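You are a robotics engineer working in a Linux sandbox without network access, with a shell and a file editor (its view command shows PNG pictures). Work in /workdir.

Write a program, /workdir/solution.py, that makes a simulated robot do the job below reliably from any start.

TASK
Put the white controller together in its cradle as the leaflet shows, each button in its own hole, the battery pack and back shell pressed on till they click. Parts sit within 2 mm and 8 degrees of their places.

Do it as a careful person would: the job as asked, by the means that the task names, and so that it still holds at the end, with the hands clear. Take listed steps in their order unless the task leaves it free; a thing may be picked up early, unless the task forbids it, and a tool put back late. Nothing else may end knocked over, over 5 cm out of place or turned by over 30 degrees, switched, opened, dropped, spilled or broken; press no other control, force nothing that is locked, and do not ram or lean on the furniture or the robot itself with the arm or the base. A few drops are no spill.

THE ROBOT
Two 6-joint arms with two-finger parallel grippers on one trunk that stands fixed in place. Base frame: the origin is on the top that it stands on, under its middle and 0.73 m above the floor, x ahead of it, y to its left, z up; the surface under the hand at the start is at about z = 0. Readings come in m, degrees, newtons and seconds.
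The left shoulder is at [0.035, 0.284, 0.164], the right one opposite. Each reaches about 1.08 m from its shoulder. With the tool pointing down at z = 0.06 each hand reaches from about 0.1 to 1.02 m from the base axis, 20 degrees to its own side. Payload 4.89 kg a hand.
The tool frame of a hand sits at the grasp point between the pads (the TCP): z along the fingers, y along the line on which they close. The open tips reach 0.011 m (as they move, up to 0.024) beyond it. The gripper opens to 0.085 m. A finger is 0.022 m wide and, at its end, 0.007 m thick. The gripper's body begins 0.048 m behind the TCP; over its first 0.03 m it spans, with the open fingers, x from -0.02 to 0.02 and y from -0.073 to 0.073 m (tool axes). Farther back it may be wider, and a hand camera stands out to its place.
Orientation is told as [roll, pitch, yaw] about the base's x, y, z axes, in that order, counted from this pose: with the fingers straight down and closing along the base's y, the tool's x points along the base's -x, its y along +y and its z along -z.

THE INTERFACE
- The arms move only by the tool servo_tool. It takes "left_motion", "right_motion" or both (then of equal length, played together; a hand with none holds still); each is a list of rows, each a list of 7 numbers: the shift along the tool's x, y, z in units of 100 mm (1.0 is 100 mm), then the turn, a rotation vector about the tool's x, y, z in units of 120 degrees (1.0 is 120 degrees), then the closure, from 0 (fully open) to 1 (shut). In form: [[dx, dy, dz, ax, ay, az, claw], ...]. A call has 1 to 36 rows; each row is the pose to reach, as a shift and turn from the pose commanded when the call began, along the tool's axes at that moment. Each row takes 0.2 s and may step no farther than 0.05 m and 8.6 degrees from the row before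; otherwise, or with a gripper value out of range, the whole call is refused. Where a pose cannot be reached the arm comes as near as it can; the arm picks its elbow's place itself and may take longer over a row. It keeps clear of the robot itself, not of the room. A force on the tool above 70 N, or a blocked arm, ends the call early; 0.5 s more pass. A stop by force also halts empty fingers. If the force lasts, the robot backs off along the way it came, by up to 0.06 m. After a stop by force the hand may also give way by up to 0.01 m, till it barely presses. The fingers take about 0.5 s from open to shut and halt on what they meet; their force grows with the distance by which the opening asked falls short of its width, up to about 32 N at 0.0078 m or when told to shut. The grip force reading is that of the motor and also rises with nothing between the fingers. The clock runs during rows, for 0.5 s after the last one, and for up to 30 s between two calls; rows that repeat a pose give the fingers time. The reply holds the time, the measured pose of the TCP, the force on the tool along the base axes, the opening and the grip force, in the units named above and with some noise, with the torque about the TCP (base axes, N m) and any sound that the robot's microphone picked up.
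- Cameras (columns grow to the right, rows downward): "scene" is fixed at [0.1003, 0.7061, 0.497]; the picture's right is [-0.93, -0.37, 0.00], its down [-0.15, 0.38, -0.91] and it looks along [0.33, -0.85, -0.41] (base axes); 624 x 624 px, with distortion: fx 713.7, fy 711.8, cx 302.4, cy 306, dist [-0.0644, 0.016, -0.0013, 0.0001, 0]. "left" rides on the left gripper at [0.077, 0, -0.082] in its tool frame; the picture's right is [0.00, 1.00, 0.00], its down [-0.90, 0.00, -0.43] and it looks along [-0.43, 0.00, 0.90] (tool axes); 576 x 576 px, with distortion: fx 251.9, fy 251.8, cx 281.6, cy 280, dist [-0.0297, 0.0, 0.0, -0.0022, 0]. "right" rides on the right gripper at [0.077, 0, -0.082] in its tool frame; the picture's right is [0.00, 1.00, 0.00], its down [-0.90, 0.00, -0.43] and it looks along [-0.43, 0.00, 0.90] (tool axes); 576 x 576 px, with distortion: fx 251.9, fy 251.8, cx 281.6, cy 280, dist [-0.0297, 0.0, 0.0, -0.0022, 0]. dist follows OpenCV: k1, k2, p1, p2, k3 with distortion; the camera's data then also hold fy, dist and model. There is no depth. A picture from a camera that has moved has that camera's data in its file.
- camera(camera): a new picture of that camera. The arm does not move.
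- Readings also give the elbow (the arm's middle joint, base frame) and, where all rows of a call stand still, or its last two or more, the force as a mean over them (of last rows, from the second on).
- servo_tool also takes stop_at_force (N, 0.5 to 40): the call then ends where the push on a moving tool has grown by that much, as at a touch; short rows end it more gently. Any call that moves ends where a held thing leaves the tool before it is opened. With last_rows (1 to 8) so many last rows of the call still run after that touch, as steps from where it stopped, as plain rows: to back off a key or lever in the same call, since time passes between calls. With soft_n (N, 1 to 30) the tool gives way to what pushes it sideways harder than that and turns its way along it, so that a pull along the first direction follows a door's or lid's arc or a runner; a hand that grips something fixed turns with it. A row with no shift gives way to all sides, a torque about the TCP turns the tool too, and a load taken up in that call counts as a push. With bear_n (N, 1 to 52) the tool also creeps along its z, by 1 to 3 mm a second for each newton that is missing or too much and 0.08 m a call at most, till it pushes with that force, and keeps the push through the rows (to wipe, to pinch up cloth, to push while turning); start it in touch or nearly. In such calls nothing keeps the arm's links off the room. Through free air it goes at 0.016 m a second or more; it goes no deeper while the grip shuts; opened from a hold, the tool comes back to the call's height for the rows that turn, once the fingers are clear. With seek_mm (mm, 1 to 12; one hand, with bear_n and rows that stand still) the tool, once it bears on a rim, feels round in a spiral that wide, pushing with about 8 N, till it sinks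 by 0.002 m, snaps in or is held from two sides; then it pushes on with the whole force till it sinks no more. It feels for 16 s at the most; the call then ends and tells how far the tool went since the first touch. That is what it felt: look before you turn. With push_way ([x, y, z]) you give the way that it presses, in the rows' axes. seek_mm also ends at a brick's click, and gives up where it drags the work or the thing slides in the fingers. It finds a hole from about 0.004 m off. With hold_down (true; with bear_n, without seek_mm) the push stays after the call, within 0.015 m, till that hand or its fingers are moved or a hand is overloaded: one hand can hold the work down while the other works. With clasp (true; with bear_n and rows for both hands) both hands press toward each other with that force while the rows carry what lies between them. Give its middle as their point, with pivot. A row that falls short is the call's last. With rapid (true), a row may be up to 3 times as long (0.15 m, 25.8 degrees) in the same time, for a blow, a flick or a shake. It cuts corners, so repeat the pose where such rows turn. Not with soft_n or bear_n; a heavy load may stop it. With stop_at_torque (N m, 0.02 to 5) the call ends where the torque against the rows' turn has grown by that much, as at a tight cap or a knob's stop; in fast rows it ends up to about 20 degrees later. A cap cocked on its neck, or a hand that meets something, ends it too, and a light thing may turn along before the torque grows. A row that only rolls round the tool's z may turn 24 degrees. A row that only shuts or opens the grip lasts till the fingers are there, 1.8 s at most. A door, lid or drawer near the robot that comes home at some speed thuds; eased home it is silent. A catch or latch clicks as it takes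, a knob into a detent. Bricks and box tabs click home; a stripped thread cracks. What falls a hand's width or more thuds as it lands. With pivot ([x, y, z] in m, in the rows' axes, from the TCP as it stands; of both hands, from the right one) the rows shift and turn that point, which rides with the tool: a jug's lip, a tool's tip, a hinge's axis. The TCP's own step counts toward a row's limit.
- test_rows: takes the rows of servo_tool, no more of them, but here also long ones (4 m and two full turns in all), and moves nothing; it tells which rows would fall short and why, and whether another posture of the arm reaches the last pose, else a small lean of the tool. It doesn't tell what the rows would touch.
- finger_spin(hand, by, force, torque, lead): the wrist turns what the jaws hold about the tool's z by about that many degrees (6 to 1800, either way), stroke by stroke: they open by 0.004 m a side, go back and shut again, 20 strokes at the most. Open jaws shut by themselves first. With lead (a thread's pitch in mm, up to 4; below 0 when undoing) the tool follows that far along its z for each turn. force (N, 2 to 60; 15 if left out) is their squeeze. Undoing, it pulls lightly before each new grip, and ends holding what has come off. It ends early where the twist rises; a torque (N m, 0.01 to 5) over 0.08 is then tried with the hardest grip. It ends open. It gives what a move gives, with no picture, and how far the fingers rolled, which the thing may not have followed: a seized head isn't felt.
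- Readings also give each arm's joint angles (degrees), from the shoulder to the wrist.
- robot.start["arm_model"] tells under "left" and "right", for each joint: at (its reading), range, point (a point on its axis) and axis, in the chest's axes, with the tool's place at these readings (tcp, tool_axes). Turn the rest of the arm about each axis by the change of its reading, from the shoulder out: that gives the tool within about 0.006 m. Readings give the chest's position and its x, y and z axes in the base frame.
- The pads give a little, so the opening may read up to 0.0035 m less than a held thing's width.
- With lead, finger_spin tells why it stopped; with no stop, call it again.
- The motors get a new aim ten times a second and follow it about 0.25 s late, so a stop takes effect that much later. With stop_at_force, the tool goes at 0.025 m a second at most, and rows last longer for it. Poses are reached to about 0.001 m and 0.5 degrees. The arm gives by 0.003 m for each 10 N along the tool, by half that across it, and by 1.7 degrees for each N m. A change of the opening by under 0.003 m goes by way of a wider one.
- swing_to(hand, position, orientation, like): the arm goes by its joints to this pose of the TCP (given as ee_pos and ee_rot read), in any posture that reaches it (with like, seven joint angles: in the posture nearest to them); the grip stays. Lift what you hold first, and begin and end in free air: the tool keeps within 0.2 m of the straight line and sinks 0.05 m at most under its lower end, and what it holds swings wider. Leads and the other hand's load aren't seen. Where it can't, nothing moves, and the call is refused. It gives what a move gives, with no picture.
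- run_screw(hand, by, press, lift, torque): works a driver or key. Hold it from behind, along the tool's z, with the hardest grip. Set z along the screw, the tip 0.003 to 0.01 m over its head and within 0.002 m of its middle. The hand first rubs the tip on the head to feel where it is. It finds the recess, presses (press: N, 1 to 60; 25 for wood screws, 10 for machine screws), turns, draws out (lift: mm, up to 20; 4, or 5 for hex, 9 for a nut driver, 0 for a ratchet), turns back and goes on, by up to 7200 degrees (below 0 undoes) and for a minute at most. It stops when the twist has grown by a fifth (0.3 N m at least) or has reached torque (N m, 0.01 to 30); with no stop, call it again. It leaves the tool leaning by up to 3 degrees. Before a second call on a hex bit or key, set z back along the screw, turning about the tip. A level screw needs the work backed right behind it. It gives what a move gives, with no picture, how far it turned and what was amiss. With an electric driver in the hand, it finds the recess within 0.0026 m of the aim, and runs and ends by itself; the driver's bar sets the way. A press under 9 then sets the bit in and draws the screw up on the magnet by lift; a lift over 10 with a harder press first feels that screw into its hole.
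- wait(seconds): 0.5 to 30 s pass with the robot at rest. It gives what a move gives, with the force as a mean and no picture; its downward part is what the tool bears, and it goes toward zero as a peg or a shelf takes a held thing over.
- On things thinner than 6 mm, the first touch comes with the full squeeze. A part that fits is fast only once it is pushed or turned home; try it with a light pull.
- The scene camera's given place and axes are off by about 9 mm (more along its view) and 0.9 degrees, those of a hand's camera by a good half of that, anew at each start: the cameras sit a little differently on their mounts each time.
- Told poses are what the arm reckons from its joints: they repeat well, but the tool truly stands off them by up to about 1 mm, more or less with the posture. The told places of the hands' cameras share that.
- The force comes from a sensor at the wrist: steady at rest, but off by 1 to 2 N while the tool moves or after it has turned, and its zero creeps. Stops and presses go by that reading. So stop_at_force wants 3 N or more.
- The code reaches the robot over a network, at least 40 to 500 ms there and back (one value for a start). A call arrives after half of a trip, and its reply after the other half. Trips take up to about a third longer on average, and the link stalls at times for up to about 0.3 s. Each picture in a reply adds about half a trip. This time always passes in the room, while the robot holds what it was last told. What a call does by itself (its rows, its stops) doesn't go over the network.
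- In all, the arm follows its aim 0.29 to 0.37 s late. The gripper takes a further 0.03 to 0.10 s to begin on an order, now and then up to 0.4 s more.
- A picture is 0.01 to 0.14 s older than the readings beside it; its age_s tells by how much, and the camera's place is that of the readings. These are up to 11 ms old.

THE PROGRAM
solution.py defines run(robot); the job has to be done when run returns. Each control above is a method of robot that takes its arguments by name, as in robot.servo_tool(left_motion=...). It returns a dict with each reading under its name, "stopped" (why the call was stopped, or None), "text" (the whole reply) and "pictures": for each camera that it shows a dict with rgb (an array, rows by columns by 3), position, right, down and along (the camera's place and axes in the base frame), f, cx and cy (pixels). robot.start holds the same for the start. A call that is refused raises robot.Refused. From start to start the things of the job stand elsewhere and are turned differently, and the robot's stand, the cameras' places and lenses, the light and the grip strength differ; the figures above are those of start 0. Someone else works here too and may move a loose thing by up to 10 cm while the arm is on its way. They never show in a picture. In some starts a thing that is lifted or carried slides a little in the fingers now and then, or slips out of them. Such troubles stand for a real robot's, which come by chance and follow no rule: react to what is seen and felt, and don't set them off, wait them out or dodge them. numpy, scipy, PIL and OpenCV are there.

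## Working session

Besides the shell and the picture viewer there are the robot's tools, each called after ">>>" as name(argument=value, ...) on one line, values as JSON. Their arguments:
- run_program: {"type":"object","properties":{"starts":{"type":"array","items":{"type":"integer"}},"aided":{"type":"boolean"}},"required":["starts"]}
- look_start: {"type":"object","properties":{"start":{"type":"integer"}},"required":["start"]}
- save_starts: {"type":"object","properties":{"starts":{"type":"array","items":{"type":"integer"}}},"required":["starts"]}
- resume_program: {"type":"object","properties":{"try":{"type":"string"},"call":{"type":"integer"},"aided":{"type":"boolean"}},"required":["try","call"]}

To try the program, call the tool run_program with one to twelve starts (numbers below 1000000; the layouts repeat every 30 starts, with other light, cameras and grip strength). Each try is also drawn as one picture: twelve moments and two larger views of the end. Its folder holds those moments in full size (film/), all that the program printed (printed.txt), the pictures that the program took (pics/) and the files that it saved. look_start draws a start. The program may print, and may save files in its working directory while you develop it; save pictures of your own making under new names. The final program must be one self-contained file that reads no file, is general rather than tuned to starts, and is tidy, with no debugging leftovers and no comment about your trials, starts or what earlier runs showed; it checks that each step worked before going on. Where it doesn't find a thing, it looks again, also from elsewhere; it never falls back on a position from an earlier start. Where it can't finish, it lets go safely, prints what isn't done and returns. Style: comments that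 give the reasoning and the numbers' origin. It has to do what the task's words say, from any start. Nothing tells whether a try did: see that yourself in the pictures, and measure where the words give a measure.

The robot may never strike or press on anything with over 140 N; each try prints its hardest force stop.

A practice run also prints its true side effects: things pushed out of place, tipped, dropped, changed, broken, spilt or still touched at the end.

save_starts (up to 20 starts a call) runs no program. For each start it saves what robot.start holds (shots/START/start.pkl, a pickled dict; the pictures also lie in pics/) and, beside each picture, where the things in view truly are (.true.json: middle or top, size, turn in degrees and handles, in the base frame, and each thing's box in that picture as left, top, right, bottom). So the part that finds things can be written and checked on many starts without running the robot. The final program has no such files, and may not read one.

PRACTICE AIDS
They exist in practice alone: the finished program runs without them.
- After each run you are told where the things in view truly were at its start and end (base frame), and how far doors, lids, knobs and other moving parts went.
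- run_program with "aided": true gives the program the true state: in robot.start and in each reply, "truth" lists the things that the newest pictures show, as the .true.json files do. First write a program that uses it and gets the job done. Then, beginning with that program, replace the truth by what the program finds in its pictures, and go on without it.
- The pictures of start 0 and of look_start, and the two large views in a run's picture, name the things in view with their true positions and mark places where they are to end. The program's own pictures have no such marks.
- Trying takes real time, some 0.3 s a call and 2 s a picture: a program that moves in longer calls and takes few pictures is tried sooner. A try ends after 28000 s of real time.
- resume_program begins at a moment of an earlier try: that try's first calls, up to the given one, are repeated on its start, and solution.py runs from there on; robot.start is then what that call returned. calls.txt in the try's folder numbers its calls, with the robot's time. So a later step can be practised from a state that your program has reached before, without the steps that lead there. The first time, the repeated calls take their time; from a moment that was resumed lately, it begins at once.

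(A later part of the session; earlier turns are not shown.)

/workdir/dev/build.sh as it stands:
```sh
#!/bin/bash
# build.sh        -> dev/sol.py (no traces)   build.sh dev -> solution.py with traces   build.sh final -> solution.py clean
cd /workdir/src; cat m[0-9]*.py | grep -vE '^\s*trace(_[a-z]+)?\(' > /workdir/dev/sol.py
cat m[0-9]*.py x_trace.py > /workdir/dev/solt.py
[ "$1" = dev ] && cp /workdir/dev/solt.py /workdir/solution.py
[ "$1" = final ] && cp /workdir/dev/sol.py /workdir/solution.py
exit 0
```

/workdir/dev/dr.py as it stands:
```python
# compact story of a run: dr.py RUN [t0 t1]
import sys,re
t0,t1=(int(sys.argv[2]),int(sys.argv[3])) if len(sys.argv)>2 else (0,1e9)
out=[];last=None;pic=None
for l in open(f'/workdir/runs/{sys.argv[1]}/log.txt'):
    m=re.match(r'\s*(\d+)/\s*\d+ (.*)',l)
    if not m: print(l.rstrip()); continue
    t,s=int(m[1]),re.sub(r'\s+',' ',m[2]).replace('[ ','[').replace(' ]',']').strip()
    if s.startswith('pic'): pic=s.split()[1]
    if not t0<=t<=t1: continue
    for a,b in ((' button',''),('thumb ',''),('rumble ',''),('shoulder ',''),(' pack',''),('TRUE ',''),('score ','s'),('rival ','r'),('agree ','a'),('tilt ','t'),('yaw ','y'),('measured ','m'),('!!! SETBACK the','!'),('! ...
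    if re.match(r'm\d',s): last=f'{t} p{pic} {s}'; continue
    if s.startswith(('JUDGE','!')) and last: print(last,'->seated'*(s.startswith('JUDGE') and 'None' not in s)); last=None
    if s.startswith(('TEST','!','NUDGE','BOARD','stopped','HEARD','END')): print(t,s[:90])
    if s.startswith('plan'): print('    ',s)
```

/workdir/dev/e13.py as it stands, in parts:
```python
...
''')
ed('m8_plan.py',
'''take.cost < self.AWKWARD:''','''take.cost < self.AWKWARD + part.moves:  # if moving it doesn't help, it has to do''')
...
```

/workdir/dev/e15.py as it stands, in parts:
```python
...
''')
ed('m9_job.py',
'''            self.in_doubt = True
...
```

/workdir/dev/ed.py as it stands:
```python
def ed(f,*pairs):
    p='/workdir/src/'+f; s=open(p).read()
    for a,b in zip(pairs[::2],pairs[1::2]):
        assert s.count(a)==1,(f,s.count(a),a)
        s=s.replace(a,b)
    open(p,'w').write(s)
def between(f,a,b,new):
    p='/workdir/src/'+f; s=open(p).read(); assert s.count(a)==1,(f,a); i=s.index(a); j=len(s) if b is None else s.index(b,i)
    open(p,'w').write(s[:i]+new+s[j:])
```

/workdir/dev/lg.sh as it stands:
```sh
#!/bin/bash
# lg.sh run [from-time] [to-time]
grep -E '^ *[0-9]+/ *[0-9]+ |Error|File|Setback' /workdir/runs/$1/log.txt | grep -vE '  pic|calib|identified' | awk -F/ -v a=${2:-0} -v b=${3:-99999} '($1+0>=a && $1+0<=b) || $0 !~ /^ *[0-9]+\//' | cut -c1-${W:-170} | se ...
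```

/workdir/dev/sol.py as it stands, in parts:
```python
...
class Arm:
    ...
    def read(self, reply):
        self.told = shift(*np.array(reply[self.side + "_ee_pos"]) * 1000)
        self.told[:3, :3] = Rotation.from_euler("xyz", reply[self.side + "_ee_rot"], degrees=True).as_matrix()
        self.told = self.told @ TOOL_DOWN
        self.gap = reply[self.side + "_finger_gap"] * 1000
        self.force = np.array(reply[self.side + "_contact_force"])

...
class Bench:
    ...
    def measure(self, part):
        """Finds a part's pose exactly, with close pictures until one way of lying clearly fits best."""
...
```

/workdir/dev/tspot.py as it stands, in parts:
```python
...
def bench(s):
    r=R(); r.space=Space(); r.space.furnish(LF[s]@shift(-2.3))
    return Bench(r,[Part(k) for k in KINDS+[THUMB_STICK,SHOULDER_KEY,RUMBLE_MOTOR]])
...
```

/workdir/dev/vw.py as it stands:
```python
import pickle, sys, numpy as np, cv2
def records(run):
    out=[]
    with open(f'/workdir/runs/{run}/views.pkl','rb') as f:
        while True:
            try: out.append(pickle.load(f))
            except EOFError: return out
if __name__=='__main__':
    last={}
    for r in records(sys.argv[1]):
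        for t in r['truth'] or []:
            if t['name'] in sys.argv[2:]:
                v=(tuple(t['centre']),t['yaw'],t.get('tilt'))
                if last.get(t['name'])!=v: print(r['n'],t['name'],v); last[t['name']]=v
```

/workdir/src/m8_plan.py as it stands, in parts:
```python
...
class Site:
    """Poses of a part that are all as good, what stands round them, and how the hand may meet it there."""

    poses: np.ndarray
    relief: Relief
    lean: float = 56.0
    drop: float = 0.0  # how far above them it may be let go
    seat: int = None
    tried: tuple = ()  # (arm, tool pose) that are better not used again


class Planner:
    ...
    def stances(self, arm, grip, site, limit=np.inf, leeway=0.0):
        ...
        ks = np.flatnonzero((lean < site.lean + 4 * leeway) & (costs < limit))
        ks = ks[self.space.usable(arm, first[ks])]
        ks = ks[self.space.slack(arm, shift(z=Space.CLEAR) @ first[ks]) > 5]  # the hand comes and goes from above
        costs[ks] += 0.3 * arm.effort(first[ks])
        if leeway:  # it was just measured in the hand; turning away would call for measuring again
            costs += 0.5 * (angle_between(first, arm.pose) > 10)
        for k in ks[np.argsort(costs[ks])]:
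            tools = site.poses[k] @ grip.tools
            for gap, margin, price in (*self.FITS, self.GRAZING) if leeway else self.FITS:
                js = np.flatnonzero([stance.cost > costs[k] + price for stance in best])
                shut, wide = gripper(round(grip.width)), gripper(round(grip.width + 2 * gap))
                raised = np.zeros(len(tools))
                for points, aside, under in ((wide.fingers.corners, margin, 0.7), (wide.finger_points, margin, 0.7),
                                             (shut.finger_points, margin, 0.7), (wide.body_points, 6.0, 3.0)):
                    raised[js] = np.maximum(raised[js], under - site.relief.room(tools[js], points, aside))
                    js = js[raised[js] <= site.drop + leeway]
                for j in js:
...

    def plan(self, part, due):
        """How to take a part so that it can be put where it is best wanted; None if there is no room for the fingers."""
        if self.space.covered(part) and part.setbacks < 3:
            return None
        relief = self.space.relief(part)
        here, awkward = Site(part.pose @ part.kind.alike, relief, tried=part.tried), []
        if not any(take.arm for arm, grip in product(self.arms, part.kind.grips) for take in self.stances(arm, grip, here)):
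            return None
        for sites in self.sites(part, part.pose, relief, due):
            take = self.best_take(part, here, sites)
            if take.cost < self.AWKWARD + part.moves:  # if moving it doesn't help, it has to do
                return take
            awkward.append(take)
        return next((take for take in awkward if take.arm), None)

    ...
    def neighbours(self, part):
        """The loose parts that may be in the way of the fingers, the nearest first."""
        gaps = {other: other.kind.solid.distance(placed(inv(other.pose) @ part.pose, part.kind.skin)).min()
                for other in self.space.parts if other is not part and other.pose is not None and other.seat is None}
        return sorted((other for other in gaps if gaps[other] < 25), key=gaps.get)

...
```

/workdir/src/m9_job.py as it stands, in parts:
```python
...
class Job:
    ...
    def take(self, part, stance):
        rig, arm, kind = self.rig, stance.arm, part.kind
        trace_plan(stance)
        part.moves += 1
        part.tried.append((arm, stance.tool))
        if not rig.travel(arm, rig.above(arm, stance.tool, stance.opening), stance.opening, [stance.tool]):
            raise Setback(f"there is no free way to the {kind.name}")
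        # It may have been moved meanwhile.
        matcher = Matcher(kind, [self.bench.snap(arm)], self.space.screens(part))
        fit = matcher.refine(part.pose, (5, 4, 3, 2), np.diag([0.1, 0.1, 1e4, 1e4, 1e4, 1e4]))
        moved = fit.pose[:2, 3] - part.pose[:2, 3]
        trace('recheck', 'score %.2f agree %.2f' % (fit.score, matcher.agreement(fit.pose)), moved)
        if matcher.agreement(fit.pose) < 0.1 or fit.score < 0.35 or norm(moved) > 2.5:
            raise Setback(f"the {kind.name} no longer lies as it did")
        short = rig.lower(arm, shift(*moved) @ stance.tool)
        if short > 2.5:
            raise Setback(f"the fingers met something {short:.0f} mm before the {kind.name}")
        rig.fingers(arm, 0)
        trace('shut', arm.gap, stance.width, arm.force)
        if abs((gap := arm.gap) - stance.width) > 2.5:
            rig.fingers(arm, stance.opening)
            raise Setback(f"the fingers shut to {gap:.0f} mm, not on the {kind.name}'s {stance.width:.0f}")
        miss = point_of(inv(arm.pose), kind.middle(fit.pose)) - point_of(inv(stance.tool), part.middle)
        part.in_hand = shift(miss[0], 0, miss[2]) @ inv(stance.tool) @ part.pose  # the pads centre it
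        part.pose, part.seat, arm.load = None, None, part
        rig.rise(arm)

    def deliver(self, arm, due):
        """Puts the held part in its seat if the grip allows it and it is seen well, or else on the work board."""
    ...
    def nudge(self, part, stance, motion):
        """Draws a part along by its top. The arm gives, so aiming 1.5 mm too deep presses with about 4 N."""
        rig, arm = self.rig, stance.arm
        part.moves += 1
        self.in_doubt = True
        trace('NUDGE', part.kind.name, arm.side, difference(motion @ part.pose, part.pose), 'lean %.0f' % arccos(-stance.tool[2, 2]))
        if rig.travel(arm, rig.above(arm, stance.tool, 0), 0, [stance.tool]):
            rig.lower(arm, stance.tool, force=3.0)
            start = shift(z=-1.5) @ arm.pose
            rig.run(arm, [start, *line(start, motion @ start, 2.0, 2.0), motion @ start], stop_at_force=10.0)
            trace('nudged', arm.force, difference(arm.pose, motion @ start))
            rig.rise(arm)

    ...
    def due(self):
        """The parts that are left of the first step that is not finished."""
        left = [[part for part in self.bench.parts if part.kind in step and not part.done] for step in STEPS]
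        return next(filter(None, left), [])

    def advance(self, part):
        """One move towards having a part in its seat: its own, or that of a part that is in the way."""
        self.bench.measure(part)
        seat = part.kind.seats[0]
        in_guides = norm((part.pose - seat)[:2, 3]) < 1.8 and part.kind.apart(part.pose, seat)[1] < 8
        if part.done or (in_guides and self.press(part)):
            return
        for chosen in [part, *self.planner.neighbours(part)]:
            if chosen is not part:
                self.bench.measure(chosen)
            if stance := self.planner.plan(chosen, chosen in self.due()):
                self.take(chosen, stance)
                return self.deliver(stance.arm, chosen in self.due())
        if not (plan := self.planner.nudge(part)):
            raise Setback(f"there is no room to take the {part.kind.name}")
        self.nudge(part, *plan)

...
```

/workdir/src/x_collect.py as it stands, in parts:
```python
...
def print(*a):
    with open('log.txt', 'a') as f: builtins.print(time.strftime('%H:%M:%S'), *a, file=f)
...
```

```bash
cd /workdir/dev; cat > e16.py <<'EOF'
from ed import *
ed('m8_plan.py',
'''    tried: tuple = ()  # (arm, tool pose) that are better not used again
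''','''    tried: tuple = ()  # (arm, tool pose) that are better not used again
    grazing: bool = False  # whether the fingers may graze what stands round it
''',
'if leeway else self.FITS:','if leeway or site.grazing else self.FITS:',
'def plan(self, part, due):','def plan(self, part, due, grazing=False):',
'relief, tried=part.tried), []','relief, tried=part.tried, grazing=grazing), []')
between('m9_job.py','        for chosen in [part, *self.planner.neighbours(part)]:','        if not (plan :=','''        # If that is not enough, tight grips take turns with nudges.
        choices = [(each, False) for each in (part, *self.planner.neighbours(part))] + [(part, True)] * (part.moves % 3 < 2)
        for chosen, grazing in choices:
            if chosen is not part:
                self.bench.measure(chosen)
            if stance := self.planner.plan(chosen, chosen in self.due(), grazing):
                self.take(chosen, stance)
                return self.deliver(stance.arm, chosen in self.due())
''')
ed('m9_job.py','''        if not (plan := self.planner.nudge(part)):
''','''        part.moves += 1
        if not (plan := self.planner.nudge(part)):
''','''        part.moves += 1
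        self.in_doubt = True
''','''        self.in_doubt = True
''')
EOF
python e16.py; ./build.sh; for s in 30 37 47 38; do echo == $s; python dr.py 018_start$s 800 2400 | grep -vE "teal|pink|purple|orange|plan " | grep -A4 -E "TEST DROP (circ|batt|back|motor|rumb)" | grep -v "has left\|^--" | cut -c1-110; done
```

```text
== 30
1427 TEST DROP motor [-2.86 -7.13 -0.]
1439 p237 m2 s0.86 r0.31 a0.85 motor [-48.5 57.5 43.7] t15 y-103 err [-0.4 -0.6 0.6] t65 y105.0 
1453 p241 m2 s0.84 r0.34 a1.00 motor [-48.5 57.6 43.7] t16 y-102 err [-0.4 -0.5 0.6] t65 y105.0 
1460 NUDGE motor right [1.42 -2.11 -2.18 0. 0. 12.99] lean 0
1512 TEST DROP motor [0. 0. 0.]
1529 p253 m2 s0.93 r0.33 a0.76 motor [-47.1 -56.3 41.6] t0 y-90 err [-0.2 -0.4 0.5] t0 y-90.0 ->seated
1544 p257 m2 s0.95 r0.86 a1.00 key [32.7 -29.6 40.] t37 y-105 err [-0.4 0.1 -0.] t37 y-105.0 
1544 !re is no room to take the key
1623 TEST DROP circuit board [0. 0. 0.]
1633 p276 m2 s0.88 r0.67 a0.92 circuit board [7. -0.5 55.2] t9 y-89 err [-0. -0.7 0.1] t9 y-90.0 
1647 p280 m2 s0.84 r0.67 a0.88 circuit board [6.9 -0.4 55.1] t9 y-89 err [-0.1 -0.6 0.] t9 y-90.0 
1694 p289 m2 s1.19 r0.94 a1.00 battery [-158.1 -86.1 5.4] t0 y-5 err [-0.2 0. 0.3] t0 y-5.0 
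1713 TEST DROP battery [-21.59 -11.9 -0.]
1726 p293 m2 s1.14 r0.88 a1.00 battery [-25.2 -12.5 55.6] t15 y94 err [-0.2 -0.7 0.6] t15 y94.0 
1739 p297 m2 s1.12 r0.92 a1.00 battery [-25.2 -12.6 55.6] t15 y94 err [-0.2 -0.7 0.6] t15 y94.0 
1759 HEARD heard: snap
1797 TEST DROP back shell [1.14 -5.76 -0.]
1808 p309 m2 s0.72 r0.27 a1.00 back shell [-13.6 -9.3 57.8] t0 y-90 err [-0.6 -0.4 -0.3] t0 y-91.0 
1822 p313 m2 s0.72 r0.25 a1.00 back shell [-13.6 -9.4 57.8] t0 y-90 err [-0.6 -0.6 -0.2] t0 y-91.0 
1857 p320 m2 s0.87 r0.46 a1.00 back shell [-13.4 0.3 58.9] t0 y-90 err [-0.4 -0.9 -0.2] t0 y-90.0 ->seated
== 37
1451 TEST DROP motor [0.73 -17.68 -0.]
1462 p239 m2 s0.95 r0.34 a1.00 motor [-47. -55.3 41.8] t2 y-90 err [-0. 1.7 0.1] t137 y90.0 ->seated
1483 p243 m2 s0.76 r0.27 a0.76 motor [-87.2 287.7 23.7] t0 y19 err [-0.5 -0.2 1.] t0 y19.0 
1503 TEST DROP motor [-1.43 7.08 -0.]
1515 p247 m2 s0.87 r0.36 a0.71 motor [-47.1 56. 41.7] t0 y-90 err [-0.5 1.9 0.] t42 y90.0 ->seated
1529 p251 m2 s0.85 r0.66 a1.00 circuit board [116.6 0.5 28.5] t0 y-90 err [-0.2 0.6 -0.2] t0 y-90.0 
1543 TEST DROP circuit board [16.45 0.19 -0.]
1551 p254 m2 s0.82 r0.61 a0.95 circuit board [23.2 0.9 57.5] t0 y-90 err [-0.5 1.5 -0.2] t0 y-90.0 
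1562 p258 m2 s0.88 r0.68 a1.00 circuit board [23.3 0.9 57.7] t0 y-90 err [-0.4 1.5 -0.1] t0 y-90.0 
1600 p267 m2 s1.07 r0.87 a1.00 battery [171.7 -112.9 14.7] t39 y-83 err [-0.6 -0.1 -0.1] t39 y-83.0 
1616 TEST DROP battery [20.72 -12.75 -0.]
1627 p271 m2 s1.04 r0.81 a1.00 battery [33.1 -38. 54.5] t10 y-78 err [-0.8 1.5 0.8] t10 y-78.0 
1646 p275 m2 s0.83 r0.72 a1.00 battery [33.3 -38.7 54.3] t10 y-78 err [-0.6 0.8 0.6] t10 y-78.0 
1669 HEARD heard: snap
1703 TEST DROP back shell [0. 0. 0.]
1714 p287 m2 s0.75 r0.45 a1.00 back shell [-12.6 -0.4 59.1] t0 y-90 err [0.7 1.4 0.4] t0 y-90.0 ->seated
1735 p292 m2 s0.83 r0.44 a1.00 back shell [-13.5 0.1 59.3] t0 y-90 err [-0.2 1.8 0.6] t0 y-90.0 ->seated
1744 HEARD heard: snap
== 47
1391 TEST DROP motor [5.91 -0.29 -0.]
1404 p217 m2 s0.82 r0.39 a1.00 motor [-47.3 56.5 41.9] t1 y-91 err [0.1 0.6 0.4] t7 y89.0 ->seated
1424 p221 m2 s0.62 r0.24 a0.89 motor [123.6 245.3 22.8] t0 y-30 err [0.1 0.3 0.3] t0 y-30.0 
1448 TEST DROP motor [8.21 14.61 -0.]
1464 p225 m2 s0.76 r0.25 a0.91 motor [-17.4 -43.7 41.6] t2 y-59 err [0.9 0.5 1.1] t67 y121.0 
1482 p229 m2 s0.76 r0.29 a0.90 motor [-17.3 -43.7 41.6] t1 y-59 err [0.9 0.5 1.1] t67 y121.0 
1530 p238 m2 s0.80 r0.62 a1.00 circuit board [117.2 0.6 28.6] t0 y-90 err [0.5 0.7 0.] t0 y-90.0 
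1544 TEST DROP circuit board [3.8 0.04 -0.]
1554 p241 m2 s0.76 r0.58 a0.83 circuit board [9.5 2.4 55.4] t9 y-90 err [-0.2 0.5 0.9] t10 y-90.0 
1567 p245 m2 s0.76 r0.58 a1.00 circuit board [9.6 2.4 55.4] t9 y-90 err [-0.1 0.5 0.9] t10 y-90.0 
1614 p254 m2 s1.15 r0.92 a1.00 battery [159.8 -159.3 19.3] t0 y72 err [1. 0.7 0.8] t0 y-108.0 
1633 TEST DROP battery [0. 0. 0.]
1646 p258 m2 s1.12 r0.88 a1.00 battery [-0.6 0.1 53.8] t0 y-90 err [-0.3 0.2 1.2] t0 y-91.0 ->seated
1665 p262 m2 s1.12 r0.88 a1.00 battery [-0.6 0.1 53.7] t0 y-91 err [-0.3 0.2 1.2] t0 y-91.0 ->seated
1675 HEARD heard: snap
1701 TEST DROP back shell [3.01 -11.7 -0.]
1711 p267 m2 s0.56 r0.27 a1.00 back shell [-6.4 -10.2 57.6] t3 y-91 err [-0.1 0.9 0.1] t3 y-91.0 
1730 p271 m2 s0.74 r0.26 a1.00 back shell [-6.6 -10. 57.9] t3 y-91 err [-0.3 1.1 0.3] t3 y-91.0 
1762 p278 m2 s0.83 r0.39 a1.00 back shell [-13. -0.4 59.] t0 y-90 err [0.3 0.7 0.5] t0 y-90.0 ->seated
== 38
2078 TEST DROP motor [-3.9 6.95 -0.]
2097 p374 m2 s1.01 r0.20 a0.90 motor [-46.8 55.9 41.5] t0 y-88 err [0.6 0.2 0.3] t67 y-91.0 ->seated
2106 p376 m2 s0.66 r0.15 a0.89 motor [46.7 262.6 23.1] t0 y71 err [-0.3 0.3 -0.1] t0 y68.0 
2128 TEST DROP motor [0. 0. 0.]
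2144 p380 m2 s0.85 r0.35 a0.76 motor [-47.5 -55.4 41.8] t0 y-90 err [0.9 -0.1 -0.4] t0 y-92.0 ->seated
2158 p384 m2 s1.02 r0.79 a1.00 key [32.3 -56.4 39.3] t50 y-90 err [0.5 -0. 0.1] t50 y-92.0 
2165 p386 m2 s1.20 r0.93 a1.00 battery [43.4 -111. 19.4] t0 y16 err [-0.4 0. 0.2] t0 y-166.0 
2272 TEST DROP circuit board [14.98 0.86 -0.]
2280 p410 m2 s1.01 r0.79 a1.00 circuit board [23. 1.9 57.7] t0 y-90 err [0.4 0.6 -0.5] t0 y-92.0 
2293 p414 m2 s0.95 r0.73 a1.00 circuit board [23. 1.9 57.8] t0 y-90 err [0.4 0.6 -0.4] t0 y-92.0 
2324 !!! GIVEN UP it takes too long
```

```bash
cd /workdir/dev; ./build.sh dev; grep -n "^_DROP" ../solution.py; python -c "import solt"; df -h /workdir | tail -1; du -sh ../runs; cat sm.sh
```

```text
2316:_DROP = 0
/dev/vda        252G   11G   71G  14% /
9.1G	../runs
#!/bin/bash
# sm.sh 015 : setbacks and the sequence of advances of each start of a run
for d in /workdir/runs/$1_start*; do [ -f $d/log.txt ] || continue; echo "## $(basename $d)"; awk '/=== advance/{t=$1+0; printf "%s%d ", substr($(NF-1),1,4),t} /SETBACK|SLID|Error|PEAK/{if(c[substr($0,12,45)]++<2){s=$0; sub(/\/ *[0-9]+ /," ",s); printf "\n   %s\n", substr(s,1,130)}} / press /{printf "[press] "} END{print ""}' $d/log.txt | grep -v '^ *$'; done
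```

>>> run_program(starts=[36,39,44,48,60,61,68], aided=true)

```text
start 36: the program ran to its end; ended at 749 s after 437 calls; force stops 0; side effects: none; picture: runs/019_start36/film.png
truly, at the start (base frame, m): orange button middle [0.371, 0.301, 0.023], turned -101.0 degrees; teal button middle [0.337, 0.286, 0.023], turned -18.0 degrees; purple button middle [0.238, 0.106, 0.023], turned -112.0 degrees; pink button middle [0.4, 0.274, 0.023], turned -52.0 degrees; thumb stick middle [0.167, 0.225, 0.014], turned -76.0 degrees; thumb stick middle [0.462, 0.18, 0.028], turned 75.0 degrees; cross pad middle [0.417, 0.091, 0.023], turned -96.0 degrees; rumble motor middle [0.457, 0.23, 0.023], turned 85.0 degrees; rumble motor middle [0.481, -0.127, 0.023], turned 131.0 degrees; shoulder key middle [0.223, -0.142, 0.02], turned 111.0 degrees; shoulder key middle [0.274, -0.187, 0.02], turned -109.0 degrees; circuit board middle [0.447, -0.015, 0.029], turned -90.0 degrees; battery pack middle [0.208, -0.249, 0.016], turned 179.0 degrees; back shell middle [0.442, -0.256, 0.026], turned 100.0 degrees; controller leaflet middle [0.63, -0.015, 0.133], turned -90.0 degrees; front shell middle [0.316, -0.015, 0.041], turned -90.0 degrees
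truly, at the end (base frame, m): thumb stick middle [0.317, 0.006, 0.031], turned 161.0 degrees; thumb stick middle [0.319, -0.035, 0.031], turned 146.0 degrees; rumble motor middle [0.282, 0.041, 0.042], turned 90.0 degrees; back shell middle [0.317, -0.014, 0.058], turned -90.0 degrees; front shell middle [0.317, -0.014, 0.041], turned -89.0 degrees; green work board middle [0.355, -0.015, 0.019], turned -90.0 degrees; controller leaflet middle [0.63, -0.015, 0.133], turned -90.0 degrees
The controller is put together.

start 39: the program ran to its end; ended at 929 s after 501 calls; force stops 0; side effects: none; picture: runs/019_start39/film.png
truly, at the start (base frame, m): orange button middle [0.401, -0.019, 0.023], turned -103.0 degrees; teal button middle [0.331, 0.124, 0.023], turned 77.0 degrees; purple button middle [0.206, -0.133, 0.009], turned 29.0 degrees; pink button middle [0.243, 0.202, 0.023], turned -179.0 degrees; thumb stick middle [0.226, 0.144, 0.028], turned 35.0 degrees; thumb stick middle [0.505, -0.034, 0.014], turned -10.0 degrees; cross pad middle [0.461, 0.076, 0.023], turned -32.0 degrees; rumble motor middle [0.384, 0.14, 0.023], turned -94.0 degrees; rumble motor middle [0.459, 0.173, 0.023], turned -180.0 degrees; shoulder key middle [0.307, 0.042, 0.02], turned -72.0 degrees; shoulder key middle [0.304, -0.412, 0.02], turned 77.0 degrees; circuit board middle [0.447, -0.115, 0.029], turned -90.0 degrees; battery pack middle [0.219, -0.211, 0.019], turned 0.0 degrees; back shell middle [0.421, -0.34, 0.026], turned -47.0 degrees; controller leaflet middle [0.63, -0.115, 0.133], turned -90.0 degrees; green work board middle [0.355, -0.115, 0.019], turned -90.0 degrees
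truly, at the end (base frame, m): back shell middle [0.316, -0.114, 0.058], turned -88.0 degrees; front shell middle [0.316, -0.114, 0.041], turned -88.0 degrees; green work board middle [0.355, -0.115, 0.019], turned -90.0 degrees; controller leaflet middle [0.63, -0.115, 0.133], turned -90.0 degrees
The controller is put together.

start 44: the program ran to its end; ended at 924 s after 460 calls; force stops 0; side effects: none; picture: runs/019_start44/film.png
truly, at the start (base frame, m): orange button middle [0.194, 0.281, 0.009], turned -164.0 degrees; teal button middle [0.259, 0.273, 0.023], turned 104.0 degrees; purple button middle [0.418, 0.183, 0.023], turned 132.0 degrees; pink button middle [0.472, 0.254, 0.023], turned 107.0 degrees; thumb stick middle [0.306, 0.198, 0.028], turned -48.0 degrees; thumb stick middle [0.197, 0.207, 0.014], turned -21.0 degrees; cross pad middle [0.181, 0.094, 0.009], turned 162.0 degrees; rumble motor middle [0.268, 0.384, 0.023], turned -15.0 degrees; rumble motor middle [0.384, 0.257, 0.023], turned -22.0 degrees; shoulder key middle [0.477, -0.088, 0.02], turned -90.0 degrees; circuit board middle [0.447, 0.085, 0.029], turned -90.0 degrees; battery pack middle [0.224, -0.005, 0.019], turned 118.0 degrees; back shell middle [0.382, -0.12, 0.026], turned -90.0 degrees; controller leaflet middle [0.616, 0.105, 0.133], turned -90.0 degrees; front shell middle [0.316, 0.085, 0.041], turned -90.0 degrees; green work board middle [0.355, 0.085, 0.019], turned -90.0 degrees
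truly, at the end (base frame, m): back shell middle [0.317, 0.086, 0.058], turned -90.0 degrees; front shell middle [0.317, 0.086, 0.041], turned -89.0 degrees; green work board middle [0.355, 0.085, 0.019], turned -90.0 degrees; controller leaflet middle [0.616, 0.105, 0.133], turned -90.0 degrees
The controller is put together.

start 48: the program ran to its end; ended at 1167 s after 537 calls; force stops 0; side effects: none; picture: runs/019_start48/film.png
truly, at the start (base frame, m): orange button middle [0.24, 0.137, 0.023], turned 66.0 degrees; teal button middle [0.333, 0.166, 0.023], turned 128.0 degrees; pink button middle [0.375, 0.14, 0.023], turned 26.0 degrees; thumb stick middle [0.358, 0.298, 0.028], turned -81.0 degrees; cross pad middle [0.265, 0.366, 0.014], turned 143.0 degrees; rumble motor middle [0.442, -0.116, 0.023], turned -58.0 degrees; rumble motor middle [0.183, -0.023, 0.023], turned 6.0 degrees; shoulder key middle [0.155, -0.102, 0.004], turned 90.0 degrees; shoulder key middle [0.421, -0.226, 0.02], turned -148.0 degrees; circuit board middle [0.397, 0.035, 0.029], turned -90.0 degrees; battery pack middle [0.169, -0.166, 0.019], turned -17.0 degrees; back shell middle [0.319, -0.129, 0.026], turned -7.0 degrees; controller leaflet middle [0.564, 0.138, 0.133], turned -91.0 degrees; green work board middle [0.305, 0.035, 0.019], turned -90.0 degrees; front shell middle [0.266, 0.035, 0.041], turned -90.0 degrees
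truly, at the end (base frame, m): shoulder key middle [0.326, -0.01, 0.039], turned -88.0 degrees; back shell middle [0.266, 0.036, 0.058], turned -88.0 degrees; controller leaflet middle [0.564, 0.138, 0.133], turned -91.0 degrees; front shell middle [0.266, 0.036, 0.041], turned -88.0 degrees; green work board middle [0.305, 0.035, 0.019], turned -90.0 degrees
The controller is put together.

start 60: the program ran to its end; ended at 944 s after 514 calls; force stops 0; side effects: none; picture: runs/019_start60/film.png
truly, at the start (base frame, m): orange button middle [0.357, 0.227, 0.009], turned 145.0 degrees; teal button middle [0.381, 0.17, 0.023], turned -12.0 degrees; pink button middle [0.183, -0.077, 0.009], turned 27.0 degrees; thumb stick middle [0.199, 0.093, 0.011], turned -103.0 degrees; thumb stick middle [0.493, 0.13, 0.028], turned -138.0 degrees; cross pad middle [0.178, -0.006, 0.009], turned 103.0 degrees; rumble motor middle [0.337, 0.189, 0.023], turned 109.0 degrees; rumble motor middle [0.231, -0.19, 0.023], turned -35.0 degrees; shoulder key middle [0.3, -0.018, 0.02], turned -152.0 degrees; shoulder key middle [0.471, -0.255, 0.02], turned 116.0 degrees; circuit board middle [0.447, -0.115, 0.029], turned -90.0 degrees; battery pack middle [0.172, -0.201, 0.005], turned -5.0 degrees; back shell middle [0.388, -0.413, 0.026], turned -173.0 degrees; controller leaflet middle [0.618, -0.115, 0.133], turned -90.0 degrees; green work board middle [0.355, -0.115, 0.019], turned -90.0 degrees; front shell middle [0.317, -0.115, 0.041], turned -90.0 degrees
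truly, at the end (base frame, m): back shell middle [0.317, -0.114, 0.058], turned -90.0 degrees; front shell middle [0.317, -0.114, 0.041], turned -89.0 degrees; green work board middle [0.355, -0.115, 0.019], turned -90.0 degrees; controller leaflet middle [0.618, -0.115, 0.133], turned -90.0 degrees
The controller is put together.

start 61: the program ran to its end; ended at 908 s after 541 calls; force stops 0; side effects: none; picture: runs/019_start61/film.png
truly, at the start (base frame, m): orange button middle [0.147, -0.015, 0.006], turned 82.0 degrees; teal button middle [0.383, 0.071, 0.023], turned 180.0 degrees; purple button middle [0.292, 0.203, 0.023], turned 41.0 degrees; pink button middle [0.282, 0.318, 0.006], turned -88.0 degrees; thumb stick middle [0.22, 0.293, 0.028], turned 160.0 degrees; thumb stick middle [0.139, 0.231, 0.014], turned 23.0 degrees; cross pad middle [0.362, 0.237, 0.023], turned 124.0 degrees; rumble motor middle [0.302, 0.14, 0.023], turned 12.0 degrees; rumble motor middle [0.411, 0.169, 0.023], turned 141.0 degrees; shoulder key middle [0.336, 0.091, 0.02], turned 89.0 degrees; shoulder key middle [0.146, -0.053, 0.006], turned 21.0 degrees; circuit board middle [0.397, -0.015, 0.029], turned -90.0 degrees; battery pack middle [0.224, -0.238, 0.019], turned 66.0 degrees; back shell middle [0.332, -0.22, 0.026], turned -90.0 degrees; controller leaflet middle [0.574, 0.078, 0.133], turned -88.0 degrees; front shell middle [0.266, -0.015, 0.041], turned -90.0 degrees
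truly, at the end (base frame, m): shoulder key middle [0.325, -0.064, 0.039], turned -90.0 degrees; back shell middle [0.267, -0.016, 0.058], turned -90.0 degrees; controller leaflet middle [0.574, 0.078, 0.133], turned -88.0 degrees; front shell middle [0.267, -0.016, 0.041], turned -90.0 degrees; green work board middle [0.305, -0.015, 0.019], turned -90.0 degrees
The controller is put together.

start 68: the program ran to its end; ended at 775 s after 448 calls; force stops 0; side effects: none; picture: runs/019_start68/film.png
truly, at the start (base frame, m): orange button middle [0.124, 0.095, 0.009], turned 175.0 degrees; teal button middle [0.119, -0.104, 0.009], turned 151.0 degrees; purple button middle [0.185, 0.044, 0.023], turned 21.0 degrees; pink button middle [0.146, -0.073, 0.009], turned -176.0 degrees; thumb stick middle [0.237, -0.173, 0.028], turned -6.0 degrees; thumb stick middle [0.185, 0.254, 0.028], turned -9.0 degrees; cross pad middle [0.455, 0.169, 0.014], turned -93.0 degrees; rumble motor middle [0.337, 0.194, 0.023], turned 68.0 degrees; rumble motor middle [0.131, 0.196, 0.009], turned -51.0 degrees; shoulder key middle [0.424, -0.176, 0.02], turned -158.0 degrees; shoulder key middle [0.186, -0.248, 0.02], turned -179.0 degrees; circuit board middle [0.397, -0.065, 0.029], turned -90.0 degrees; battery pack middle [0.32, -0.179, 0.019], turned -166.0 degrees; back shell middle [0.347, -0.313, 0.026], turned 30.0 degrees; controller leaflet middle [0.582, -0.065, 0.133], turned -90.0 degrees; green work board middle [0.305, -0.065, 0.019], turned -90.0 degrees
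truly, at the end (base frame, m): shoulder key middle [0.326, -0.017, 0.039], turned -90.0 degrees; shoulder key middle [0.325, -0.112, 0.039], turned -91.0 degrees; back shell middle [0.267, -0.064, 0.058], turned -90.0 degrees; front shell middle [0.267, -0.064, 0.041], turned -90.0 degrees; green work board middle [0.305, -0.065, 0.019], turned -90.0 degrees; controller leaflet middle [0.582, -0.065, 0.133], turned -90.0 degrees
The controller is put together.
```

```bash
cd /workdir; dev/sm.sh 019; cd dev; cat > ver.py <<'EOF'
import glob,sys,pickle,numpy as np
from vw import records
N={'teal button':[(11,59,35.8)],'pink button':[(-2,46,35.8)],'purple button':[(11,33,35.8)],'orange button':[(24,46,35.8)],'thumb stick':[(-12,20,31),(-12,-20,31)],'cross pad':[(11,-46,36)],'shoulder key':[(44.6,48,39),(44.6,-48,39)],'rumble motor':[(-47,56,41.6),(-47,-56,41.6)],'circuit board':[(6,0,51)],'battery pack':[(0,0,52.4)],'back shell':[(-13.4,0,58)]}
for d in sorted(glob.glob('/workdir/runs/%s_*'%sys.argv[1])):
    R=records(d.split('/')[-1]); last={}; sh=None
    for r in R:
        ts=r['truth'] or []; sh=next((t for t in ts if t['name']=='front shell'),sh)
        for t in ts if sh else []:
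            if t['name'] in N:
                a=np.radians(sh['yaw']+90); v=(np.array(t['centre'])-sh['centre'])*1000; p=np.array([v[0]*np.cos(a)+v[1]*np.sin(a)-13.4,-v[0]*np.sin(a)+v[1]*np.cos(a),t['centre'][2]*1000])
                for k,s in enumerate(N[t['name']]):
                    if (e:=np.linalg.norm(p-s))<12:
                        per={'cross pad':90,'rumble motor':180,'battery pack':180}.get(t['name'],360); y=0 if 'button' in t['name'] or 'stick' in t['name'] else (t['yaw']-sh['yaw']+per/2)%per-per/2
                        last[t['name'],k]=(e,t.get('tilt') or 0,y,r['n'])
    print(d[-11:],len(last),len(R),' '.join('%s %.1f/%d/%d'%(k[0].split()[-1][:3],*v[:3]) for k,v in last.items()),'snaps',open(d+'/log.txt').read().count('snap'))
EOF
python ver.py 019
```

```text
## 019_start36
teal62 pink128 purp174 oran216 thum258 thum297 cros332 
    366 !!! SETBACK the cross pad stopped 7.9 mm above its seat
shou389 shou430 rumb480 
    486 !!! SETBACK the rumble motor is not where it was seen
rumb496 rumb533 circ581 batt626 back680 back722 [press] 
    749 END PEAK MB 598 cpu 110
## 019_start39
teal74 pink142 purp195 oran244 thum299 thum349 cros397 
    447 !!! SETBACK the cross pad stopped 7.6 mm above its seat
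    469 !!! SETBACK the cross pad stopped 7.1 mm above its seat
    491 !!! SETBACK the cross pad stopped 8.0 mm above its seat
cros516 shou591 shou641 rumb691 rumb732 circ781 batt829 back878 
    929 END PEAK MB 551 cpu 116
## 019_start44
teal86 pink165 purp224 oran268 thum324 thum370 cros433 shou500 shou547 rumb608 rumb666 circ721 batt776 back835 back891 [press] 
    924 END PEAK MB 605 cpu 110
## 019_start48
teal84 pink162 purp208 oran269 oran363 thum373 thum426 thum472 cros531 cros624 shou688 shou742 shou786 rumb837 rumb885 circ944 batt1002 batt1053 [press] back1084 back1135 [press] 
   1167 END PEAK MB 563 cpu 134
## 019_start60
teal69 pink142 purp183 oran228 thum274 thum317 
    338 !!! SETBACK the fingers shut to 18 mm, not on the thumb stick's 11
thum345 thum398 cros443 
    462 !!! SETBACK the cross pad is not where it was seen
cros475 shou527 shou572 rumb616 rumb692 rumb731 circ781 batt826 back879 back918 [press] 
    944 END PEAK MB 552 cpu 130
## 019_start61
teal64 pink129 
    148 !!! SETBACK the pink button no longer lies as it did
pink156 
    171 !!! SETBACK the pink button is not where it was seen
purp199 oran248 oran284 oran330 pink373 pink412 thum460 thum506 cros540 shou592 shou642 rumb684 rumb716 circ756 batt805 back850 back884 [press] 
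    908 END PEAK MB 566 cpu 130
## 019_start68
teal66 pink136 purp177 oran214 thum264 thum303 cros345 cros387 shou436 shou489 rumb529 rumb575 circ622 batt665 back707 back746 [press] 
    775 END PEAK MB 629 cpu 109
019_start36 14 135 but 1.4/1/0 but 0.7/1/0 but 0.9/1/0 but 0.9/2/0 sti 1.1/0/0 sti 1.5/0/0 pad 0.5/0/0 key 0.2/0/1 key 1.2/0/0 mot 1.5/23/-1 mot 0.8/0/-1 boa 0.5/0/0 pac 0.6/0/0 she 1.0/0/-1 snaps 2
019_start39 14 148 but 0.7/1/0 but 1.4/1/0 but 0.8/1/0 but 0.4/1/0 sti 0.9/0/0 sti 0.3/0/0 pad 0.1/0/0 key 0.4/0/0 key 1.2/0/0 mot 0.7/0/-1 mot 1.4/0/0 boa 0.7/0/0 pac 0.9/0/0 she 0.0/0/0 snaps 2
019_start44 14 132 but 0.8/1/0 but 0.5/2/0 but 0.5/1/0 but 0.8/1/0 sti 0.3/0/0 sti 1.0/0/0 pad 0.5/0/-1 key 0.8/0/-1 key 1.3/0/0 mot 0.7/0/-1 mot 0.9/0/-1 boa 0.5/0/-1 pac 0.6/0/-1 she 1.4/0/-1 snaps 2
019_start48 14 156 but 0.7/1/0 but 0.5/1/0 but 0.8/1/0 but 0.8/1/0 sti 1.3/0/0 sti 1.3/0/0 pad 1.0/0/0 key 1.0/0/0 key 0.7/0/0 mot 0.9/0/0 mot 0.7/0/0 boa 0.9/0/0 pac 0.9/0/0 she 1.0/0/0 snaps 2
019_start60 14 156 but 0.6/1/0 but 0.7/1/0 but 0.5/0/0 but 0.9/1/0 sti 1.3/0/0 sti 1.1/0/0 pad 0.5/0/0 key 0.2/0/0 key 0.2/0/0 mot 1.5/0/-1 mot 0.7/0/0 boa 0.5/0/0 pac 0.6/0/0 she 1.0/0/-1 snaps 2
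019_start61 14 160 but 0.4/1/0 but 1.1/1/0 but 1.1/1/0 but 0.4/1/0 sti 0.6/0/0 sti 0.4/0/0 pad 0.6/0/0 key 0.0/0/0 key 0.0/0/0 mot 0.6/0/0 mot 0.6/0/0 boa 0.4/0/0 pac 0.6/0/0 she 1.4/0/0 snaps 2
019_start68 14 133 but 1.2/1/0 but 1.2/1/0 but 1.2/1/0 but 1.2/1/0 sti 1.1/0/0 sti 0.6/0/0 pad 1.1/0/0 key 0.0/0/-1 key 1.4/0/0 mot 0.7/0/-1 mot 1.2/0/0 boa 0.4/0/0 pac 0.6/0/0 she 1.4/0/0 snaps 2
```

```bash
cd /workdir; W=160 dev/lg.sh 019_start39 397 591 | grep -v "gauged\| pic \|JUDGE" | head -60; W=160 dev/lg.sh 019_start36 332 389 | grep -v "gauged\| pic \|JUDGE" | head -22
```

```text
 397/ 528 check score 0.95 doubt 0.17 agree 1.00 thumb stick [-11.8 19.6 31. ] tilt 1 yaw -90 TRUE err [ 1.5 -1.3 0.4] tilt 0 yaw -49.0
 397/ 528 === advance cross pad
 411/ 542 measured 2 score 0.66 rival 0.61 agree 0.87 cross pad [131. 191.1 23.2] tilt 0 yaw -32 TRUE err [0.4 0.2 0.6] tilt 0 yaw -32.0
 411/ 546 plan right w 12 costs 0.9 0.3 0.3 open 24 24 lean 0 0 seat 0
 423/ 554 recheck score 0.98 agree 1.00 [ 0.16 -0.3 ]
 426/ 556 lower [ 0.98 -0.01 0.43 0.03 0.2 -0.2 ] [-0.3 -0.3 0.5]
 428/ 558 shut 11.60 12.00 [ 0. -0.3 0.8]
 438/ 572 held cross pad [0.82 0.78 0.77 0.76 0.56 0.56 0.55] doubt 0.12 moved [ 1.23 -0.94 -0.58 0.01 0.11 0.04] gap 11.6
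 438/ 572 held cross pad [ 10.5 -47.4 65.5] tilt 0 yaw 0 TRUE err [-0.2 -1.3 0.9] tilt 1 yaw 0.0
 443/ 576 lower [ 0.17 0.49 0.32 -0.03 -0.21 -0.13] [-0.1 -0.6 0.5]
 445/ 579 stopped right force r7 [-0.3 0. 0.6]
 445/ 579 lower [-0. -0.4 7.82 0. 0. 0. ] [-0.3 0. 0.6]
 447/ 582 stopped right force r5 [-0.5 -0.4 0.5]
 447/ 582 lower [-0.1 -0.2 7.62 0. 0. 0. ] [-0.5 -0.4 0.5]
 447/ 582 !!! SETBACK the cross pad stopped 7.6 mm above its seat
 459/ 597 held cross pad [0.82 0.79 0.78 0.78 0.75 0.73 0.72] doubt 0.15 moved [-0.18 0.4 0.69 -0.05 -0.35 -1.47] gap 11.6
 459/ 597 held cross pad [ 11.3 -45.5 64.8] tilt 0 yaw 1 TRUE err [-0.3 -1.5 0.2] tilt 1 yaw 0.0
 463/ 600 lower [-0. 0.69 0.65 0.05 -0.02 -0.16] [-0.1 -0.4 0.4]
 467/ 604 stopped right force r8 [-0.9 0.6 0.5]
 467/ 604 lower [0.5 0.7 7.35 0. 0. 0. ] [-0.9 0.6 0.5]
 469/ 608 stopped right force r5 [-0.2 0.1 1.1]
 469/ 608 lower [-0.1 0.1 7.15 0. 0. 0. ] [-0.2 0.1 1.1]
 469/ 608 !!! SETBACK the cross pad stopped 7.1 mm above its seat
 481/ 623 held cross pad [0.76 0.72 0.7 0.7 0.59 0.59 0.56] doubt 0.12 moved [ 0.22 0.04 -0.62 -0.04 0.31 0.38] gap 11.6
 481/ 623 held cross pad [ 11.1 -45.9 66.4] tilt 0 yaw -0 TRUE err [-0.5 -1.9 0.8] tilt 1 yaw -1.0
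 486/ 627 lower [-0.52 -0.63 -0.04 -0.03 0.28 -0.04] [ 0.5 -0.2 0.2]
 489/ 631 stopped right force r7 [-0.5 1. 0.6]
 489/ 631 lower [0.1 0.6 8.26 0. 0. 0. ] [-0.5 1. 0.6]
 491/ 634 stopped right force r5 [0.2 0.7 1.1]
 491/ 634 lower [-0.1 0.1 8.06 -0.04 0.09 -0. ] [0.2 0.7 1.1]
 491/ 634 !!! SETBACK the cross pad stopped 8.0 mm above its seat
 497/ 644 held cross pad [1. 0.97 0.96 0.94 0.72 0.71 0.68] doubt 0.11 moved [-1.63 0.34 0.1 -0.05 0.33 0.75] gap 11.6
 497/ 644 held cross pad [ -28.7 -162.8 65.4] tilt 1 yaw -0 TRUE err [0.6 0.2 0.7] tilt 1 yaw -1.0
 503/ 649 lower [ 0.39 -0.13 0.35 -0.14 0.16 0.01] [ 0.7 -0.1 0.5]
 514/ 658 === review: rim -0.1 to 0.3
 516/ 661 check score 0.81 doubt 0.29 agree 0.90 teal button [10.8 59.7 35.8] tilt 4 yaw -91 TRUE err [ 1.2 -1.3 0.2] tilt 2 yaw 89.0
 516/ 661 check score 0.89 doubt 0.25 agree 0.94 pink button [-1.8 46.1 36.2] tilt 1 yaw -90 TRUE err [ 0.6 -0.8 0.5] tilt 1 yaw 96.0
 516/ 661 check score 0.88 doubt 0.27 agree 0.95 purple button [10.7 32.9 36. ] tilt 2 yaw -91 TRUE err [ 0.1 -1.1 0.4] tilt 1 yaw 145.0
 516/ 662 check score 0.79 doubt 0.28 agree 0.33 orange button [23.2 45.6 36. ] tilt 5 yaw -89 TRUE err [ 0.6 -2.4 0.4] tilt 1 yaw -158.0
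 516/ 662 check score 1.08 doubt 0.14 agree 0.88 thumb stick [-11.6 -20. 30.8] tilt 0 yaw -90 TRUE err [-0.2 -0.9 0.2] tilt 0 yaw 20.0
 516/ 662 check score 1.05 doubt 0.15 agree 0.72 thumb stick [-11.9 19.6 30.8] tilt 0 yaw -90 TRUE err [ 0.5 -1.4 0.2] tilt 0 yaw -50.0
 516/ 662 === advance cross pad
 525/ 672 measured 2 score 0.79 rival 0.76 agree 1.00 cross pad [ -29.8 -163.8 23. ] tilt 0 yaw -92 TRUE err [0.6 0.3 0.4] tilt 0 yaw 0.0
 537/ 681 measured 3 score 0.76 rival 0.72 agree 0.63 cross pad [ -29.8 -163.7 23.1] tilt 0 yaw -91 TRUE err [0.6 0.3 0.5] tilt 0 yaw 0.0
 542/ 687 measured 4 score 0.81 rival 0.79 agree 1.00 cross pad [ -29.8 -163.7 23.1] tilt 0 yaw -91 TRUE err [0.5 0.3 0.5] tilt 0 yaw 0.0
 542/ 687 plan right w 12 costs 0.8 0.2 0.3 open 24 24 lean 0 0 seat 0
 548/ 692 recheck score 1.00 agree 1.00 [-0.28 0.04]
 551/ 694 lower [ 0.15 0.18 0.03 -0.36 -0.2 -0.16] [ 0. -0.3 0.5]
 553/ 696 shut 11.90 12.00 [-0.1 0.2 1.8]
 560/ 705 held cross pad [0.85 0.81 0.74 0.67 0.63 0.62 0.6 ] doubt 0.13 moved [ 1.78 -0.38 -0.56 -0.01 -1.05 1.03] gap 11.9
 560/ 705 held cross pad [ 10.3 -47.2 66.1] tilt 1 yaw -91 TRUE err [-0.3 -1.1 0.5] tilt 2 yaw 2.0
 564/ 709 lower [ 0.25 -0.14 -0.17 0.1 0.18 -0.13] [-0.1 -0.2 0.6]
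 567/ 713 lower [ 0.1 0.5 0.83 -0. 0.14 -0. ] [-0.5 -0.9 2. ]
 572/ 719 check score 0.92 doubt 0.14 agree 1.00 cross pad [ 11.4 -45.3 35.9] tilt 1 yaw -90 TRUE err [-0.2 -1.3 0.2] tilt 0 yaw 2.0
 574/ 722 === review: rim -0.2 to 0.1
 586/ 736 SHELL MOVED [0.11 1.78 0. 0. 0. 2.01] board 0.75 [ 0.18 -1.63 -0. -0. 0. -2.14]
 591/ 743 check score 0.75 doubt 0.28 agree 0.91 teal button [11. 59.6 35.6] tilt 2 yaw -90 TRUE err [ 0.4 0.8 -0.1] tilt 2 yaw 90.0
 591/ 743 check score 0.74 doubt 0.28 agree 1.00 pink button [-1.4 46.6 35.7] tilt 4 yaw -90 TRUE err [0.4 0.3 0.1] tilt 1 yaw 96.0
 591/ 743 check score 0.87 doubt 0.26 agree 0.97 purple button [10.6 32.8 36.1] tilt 3 yaw -90 TRUE err [-0. -0. 0.4] tilt 1 yaw 146.0
 591/ 743 check score 0.82 doubt 0.27 agree 0.56 orange button [23.6 46. 35.6] tilt 2 yaw -89 TRUE err [0.4 0.6 0. ] tilt 1 yaw -157.0
 332/ 482 check score 1.06 doubt 0.13 agree 0.99 thumb stick [-11.7 20.3 31.1] tilt 1 yaw -90 TRUE err [ 0.3 -0.7 -0. ] tilt 0 yaw 162.0
 332/ 482 === advance cross pad
 340/ 491 measured 2 score 0.87 rival 0.78 agree 1.00 cross pad [ 86.9 106.2 23.6] tilt 0 yaw -95 TRUE err [-0. 0.2 0.4] tilt 0 yaw -96.0
 340/ 494 plan left w 12 costs 0.6 0.8 0.3 open 24 24 lean 0 0 seat 0
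 347/ 499 recheck score 1.03 agree 1.00 [-0.01 -0.18]
 350/ 501 lower [-0.55 -0.22 0.06 -0.01 -0.1 0.06] [0.4 0.3 0. ]
 351/ 503 shut 12.00 12.00 [0.2 0.3 1.4]
 359/ 514 held cross pad [0.9 0.87 0.87 0.84 0.57 0.54 0.52] doubt 0.12 moved [-1.53 -1.01 -0.33 0.16 0.83 4.84] gap 12.0
 359/ 514 held cross pad [ 9.8 -47.9 66.1] tilt 1 yaw -95 TRUE err [-1.1 -0.9 -0. ] tilt 3 yaw -91.0
 363/ 518 lower [-0.05 0.2 -0.37 -0.29 0.3 0.04] [0.2 0.2 0.5]
 365/ 521 stopped left force r8 [ 0.2 -0.1 0.3]
 365/ 521 lower [ 0.1 -0.8 8.03 0. 0. 0. ] [ 0.2 -0.1 0.3]
 366/ 524 stopped left force r6 [-0.1 -1. 1.1]
 366/ 524 lower [0.1 0.2 7.93 0. 0. 0. ] [-0.1 -1. 1.1]
 366/ 524 !!! SETBACK the cross pad stopped 7.9 mm above its seat
 371/ 531 held cross pad [0.91 0.89 0.87 0.73 0.65 0.57 0.53] doubt 0.12 moved [ 0.52 -0.53 -0.16 0.34 4.06 -5.15] gap 12.0
 371/ 531 held cross pad [ 10.4 -45.6 66. ] tilt 4 yaw -85 TRUE err [-0.5 -1.6 -0.2] tilt 5 yaw -85.0
 375/ 534 lower [-0.06 0.42 -0.89 -0.14 0.13 -0.08] [-0.2 0. 0.4]
 377/ 539 lower [-0. -0.2 1.11 -0. -0.1 0.01] [-0.7 0.2 2.6]
 381/ 544 check score 0.97 doubt 0.14 agree 1.00 cross pad [ 11.5 -45.6 36.1] tilt 1 yaw -90 TRUE err [-0.4 -1.7 -0.1] tilt 0 yaw -89.0
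 383/ 547 === review: rim -0.1 to 0.1
 389/ 552 check score 0.86 doubt 0.22 agree 0.85 teal button [10.9 59. 36. ] tilt 2 yaw -90 TRUE err [ 1.9 -2. -0.1] tilt 1 yaw -76.0
```

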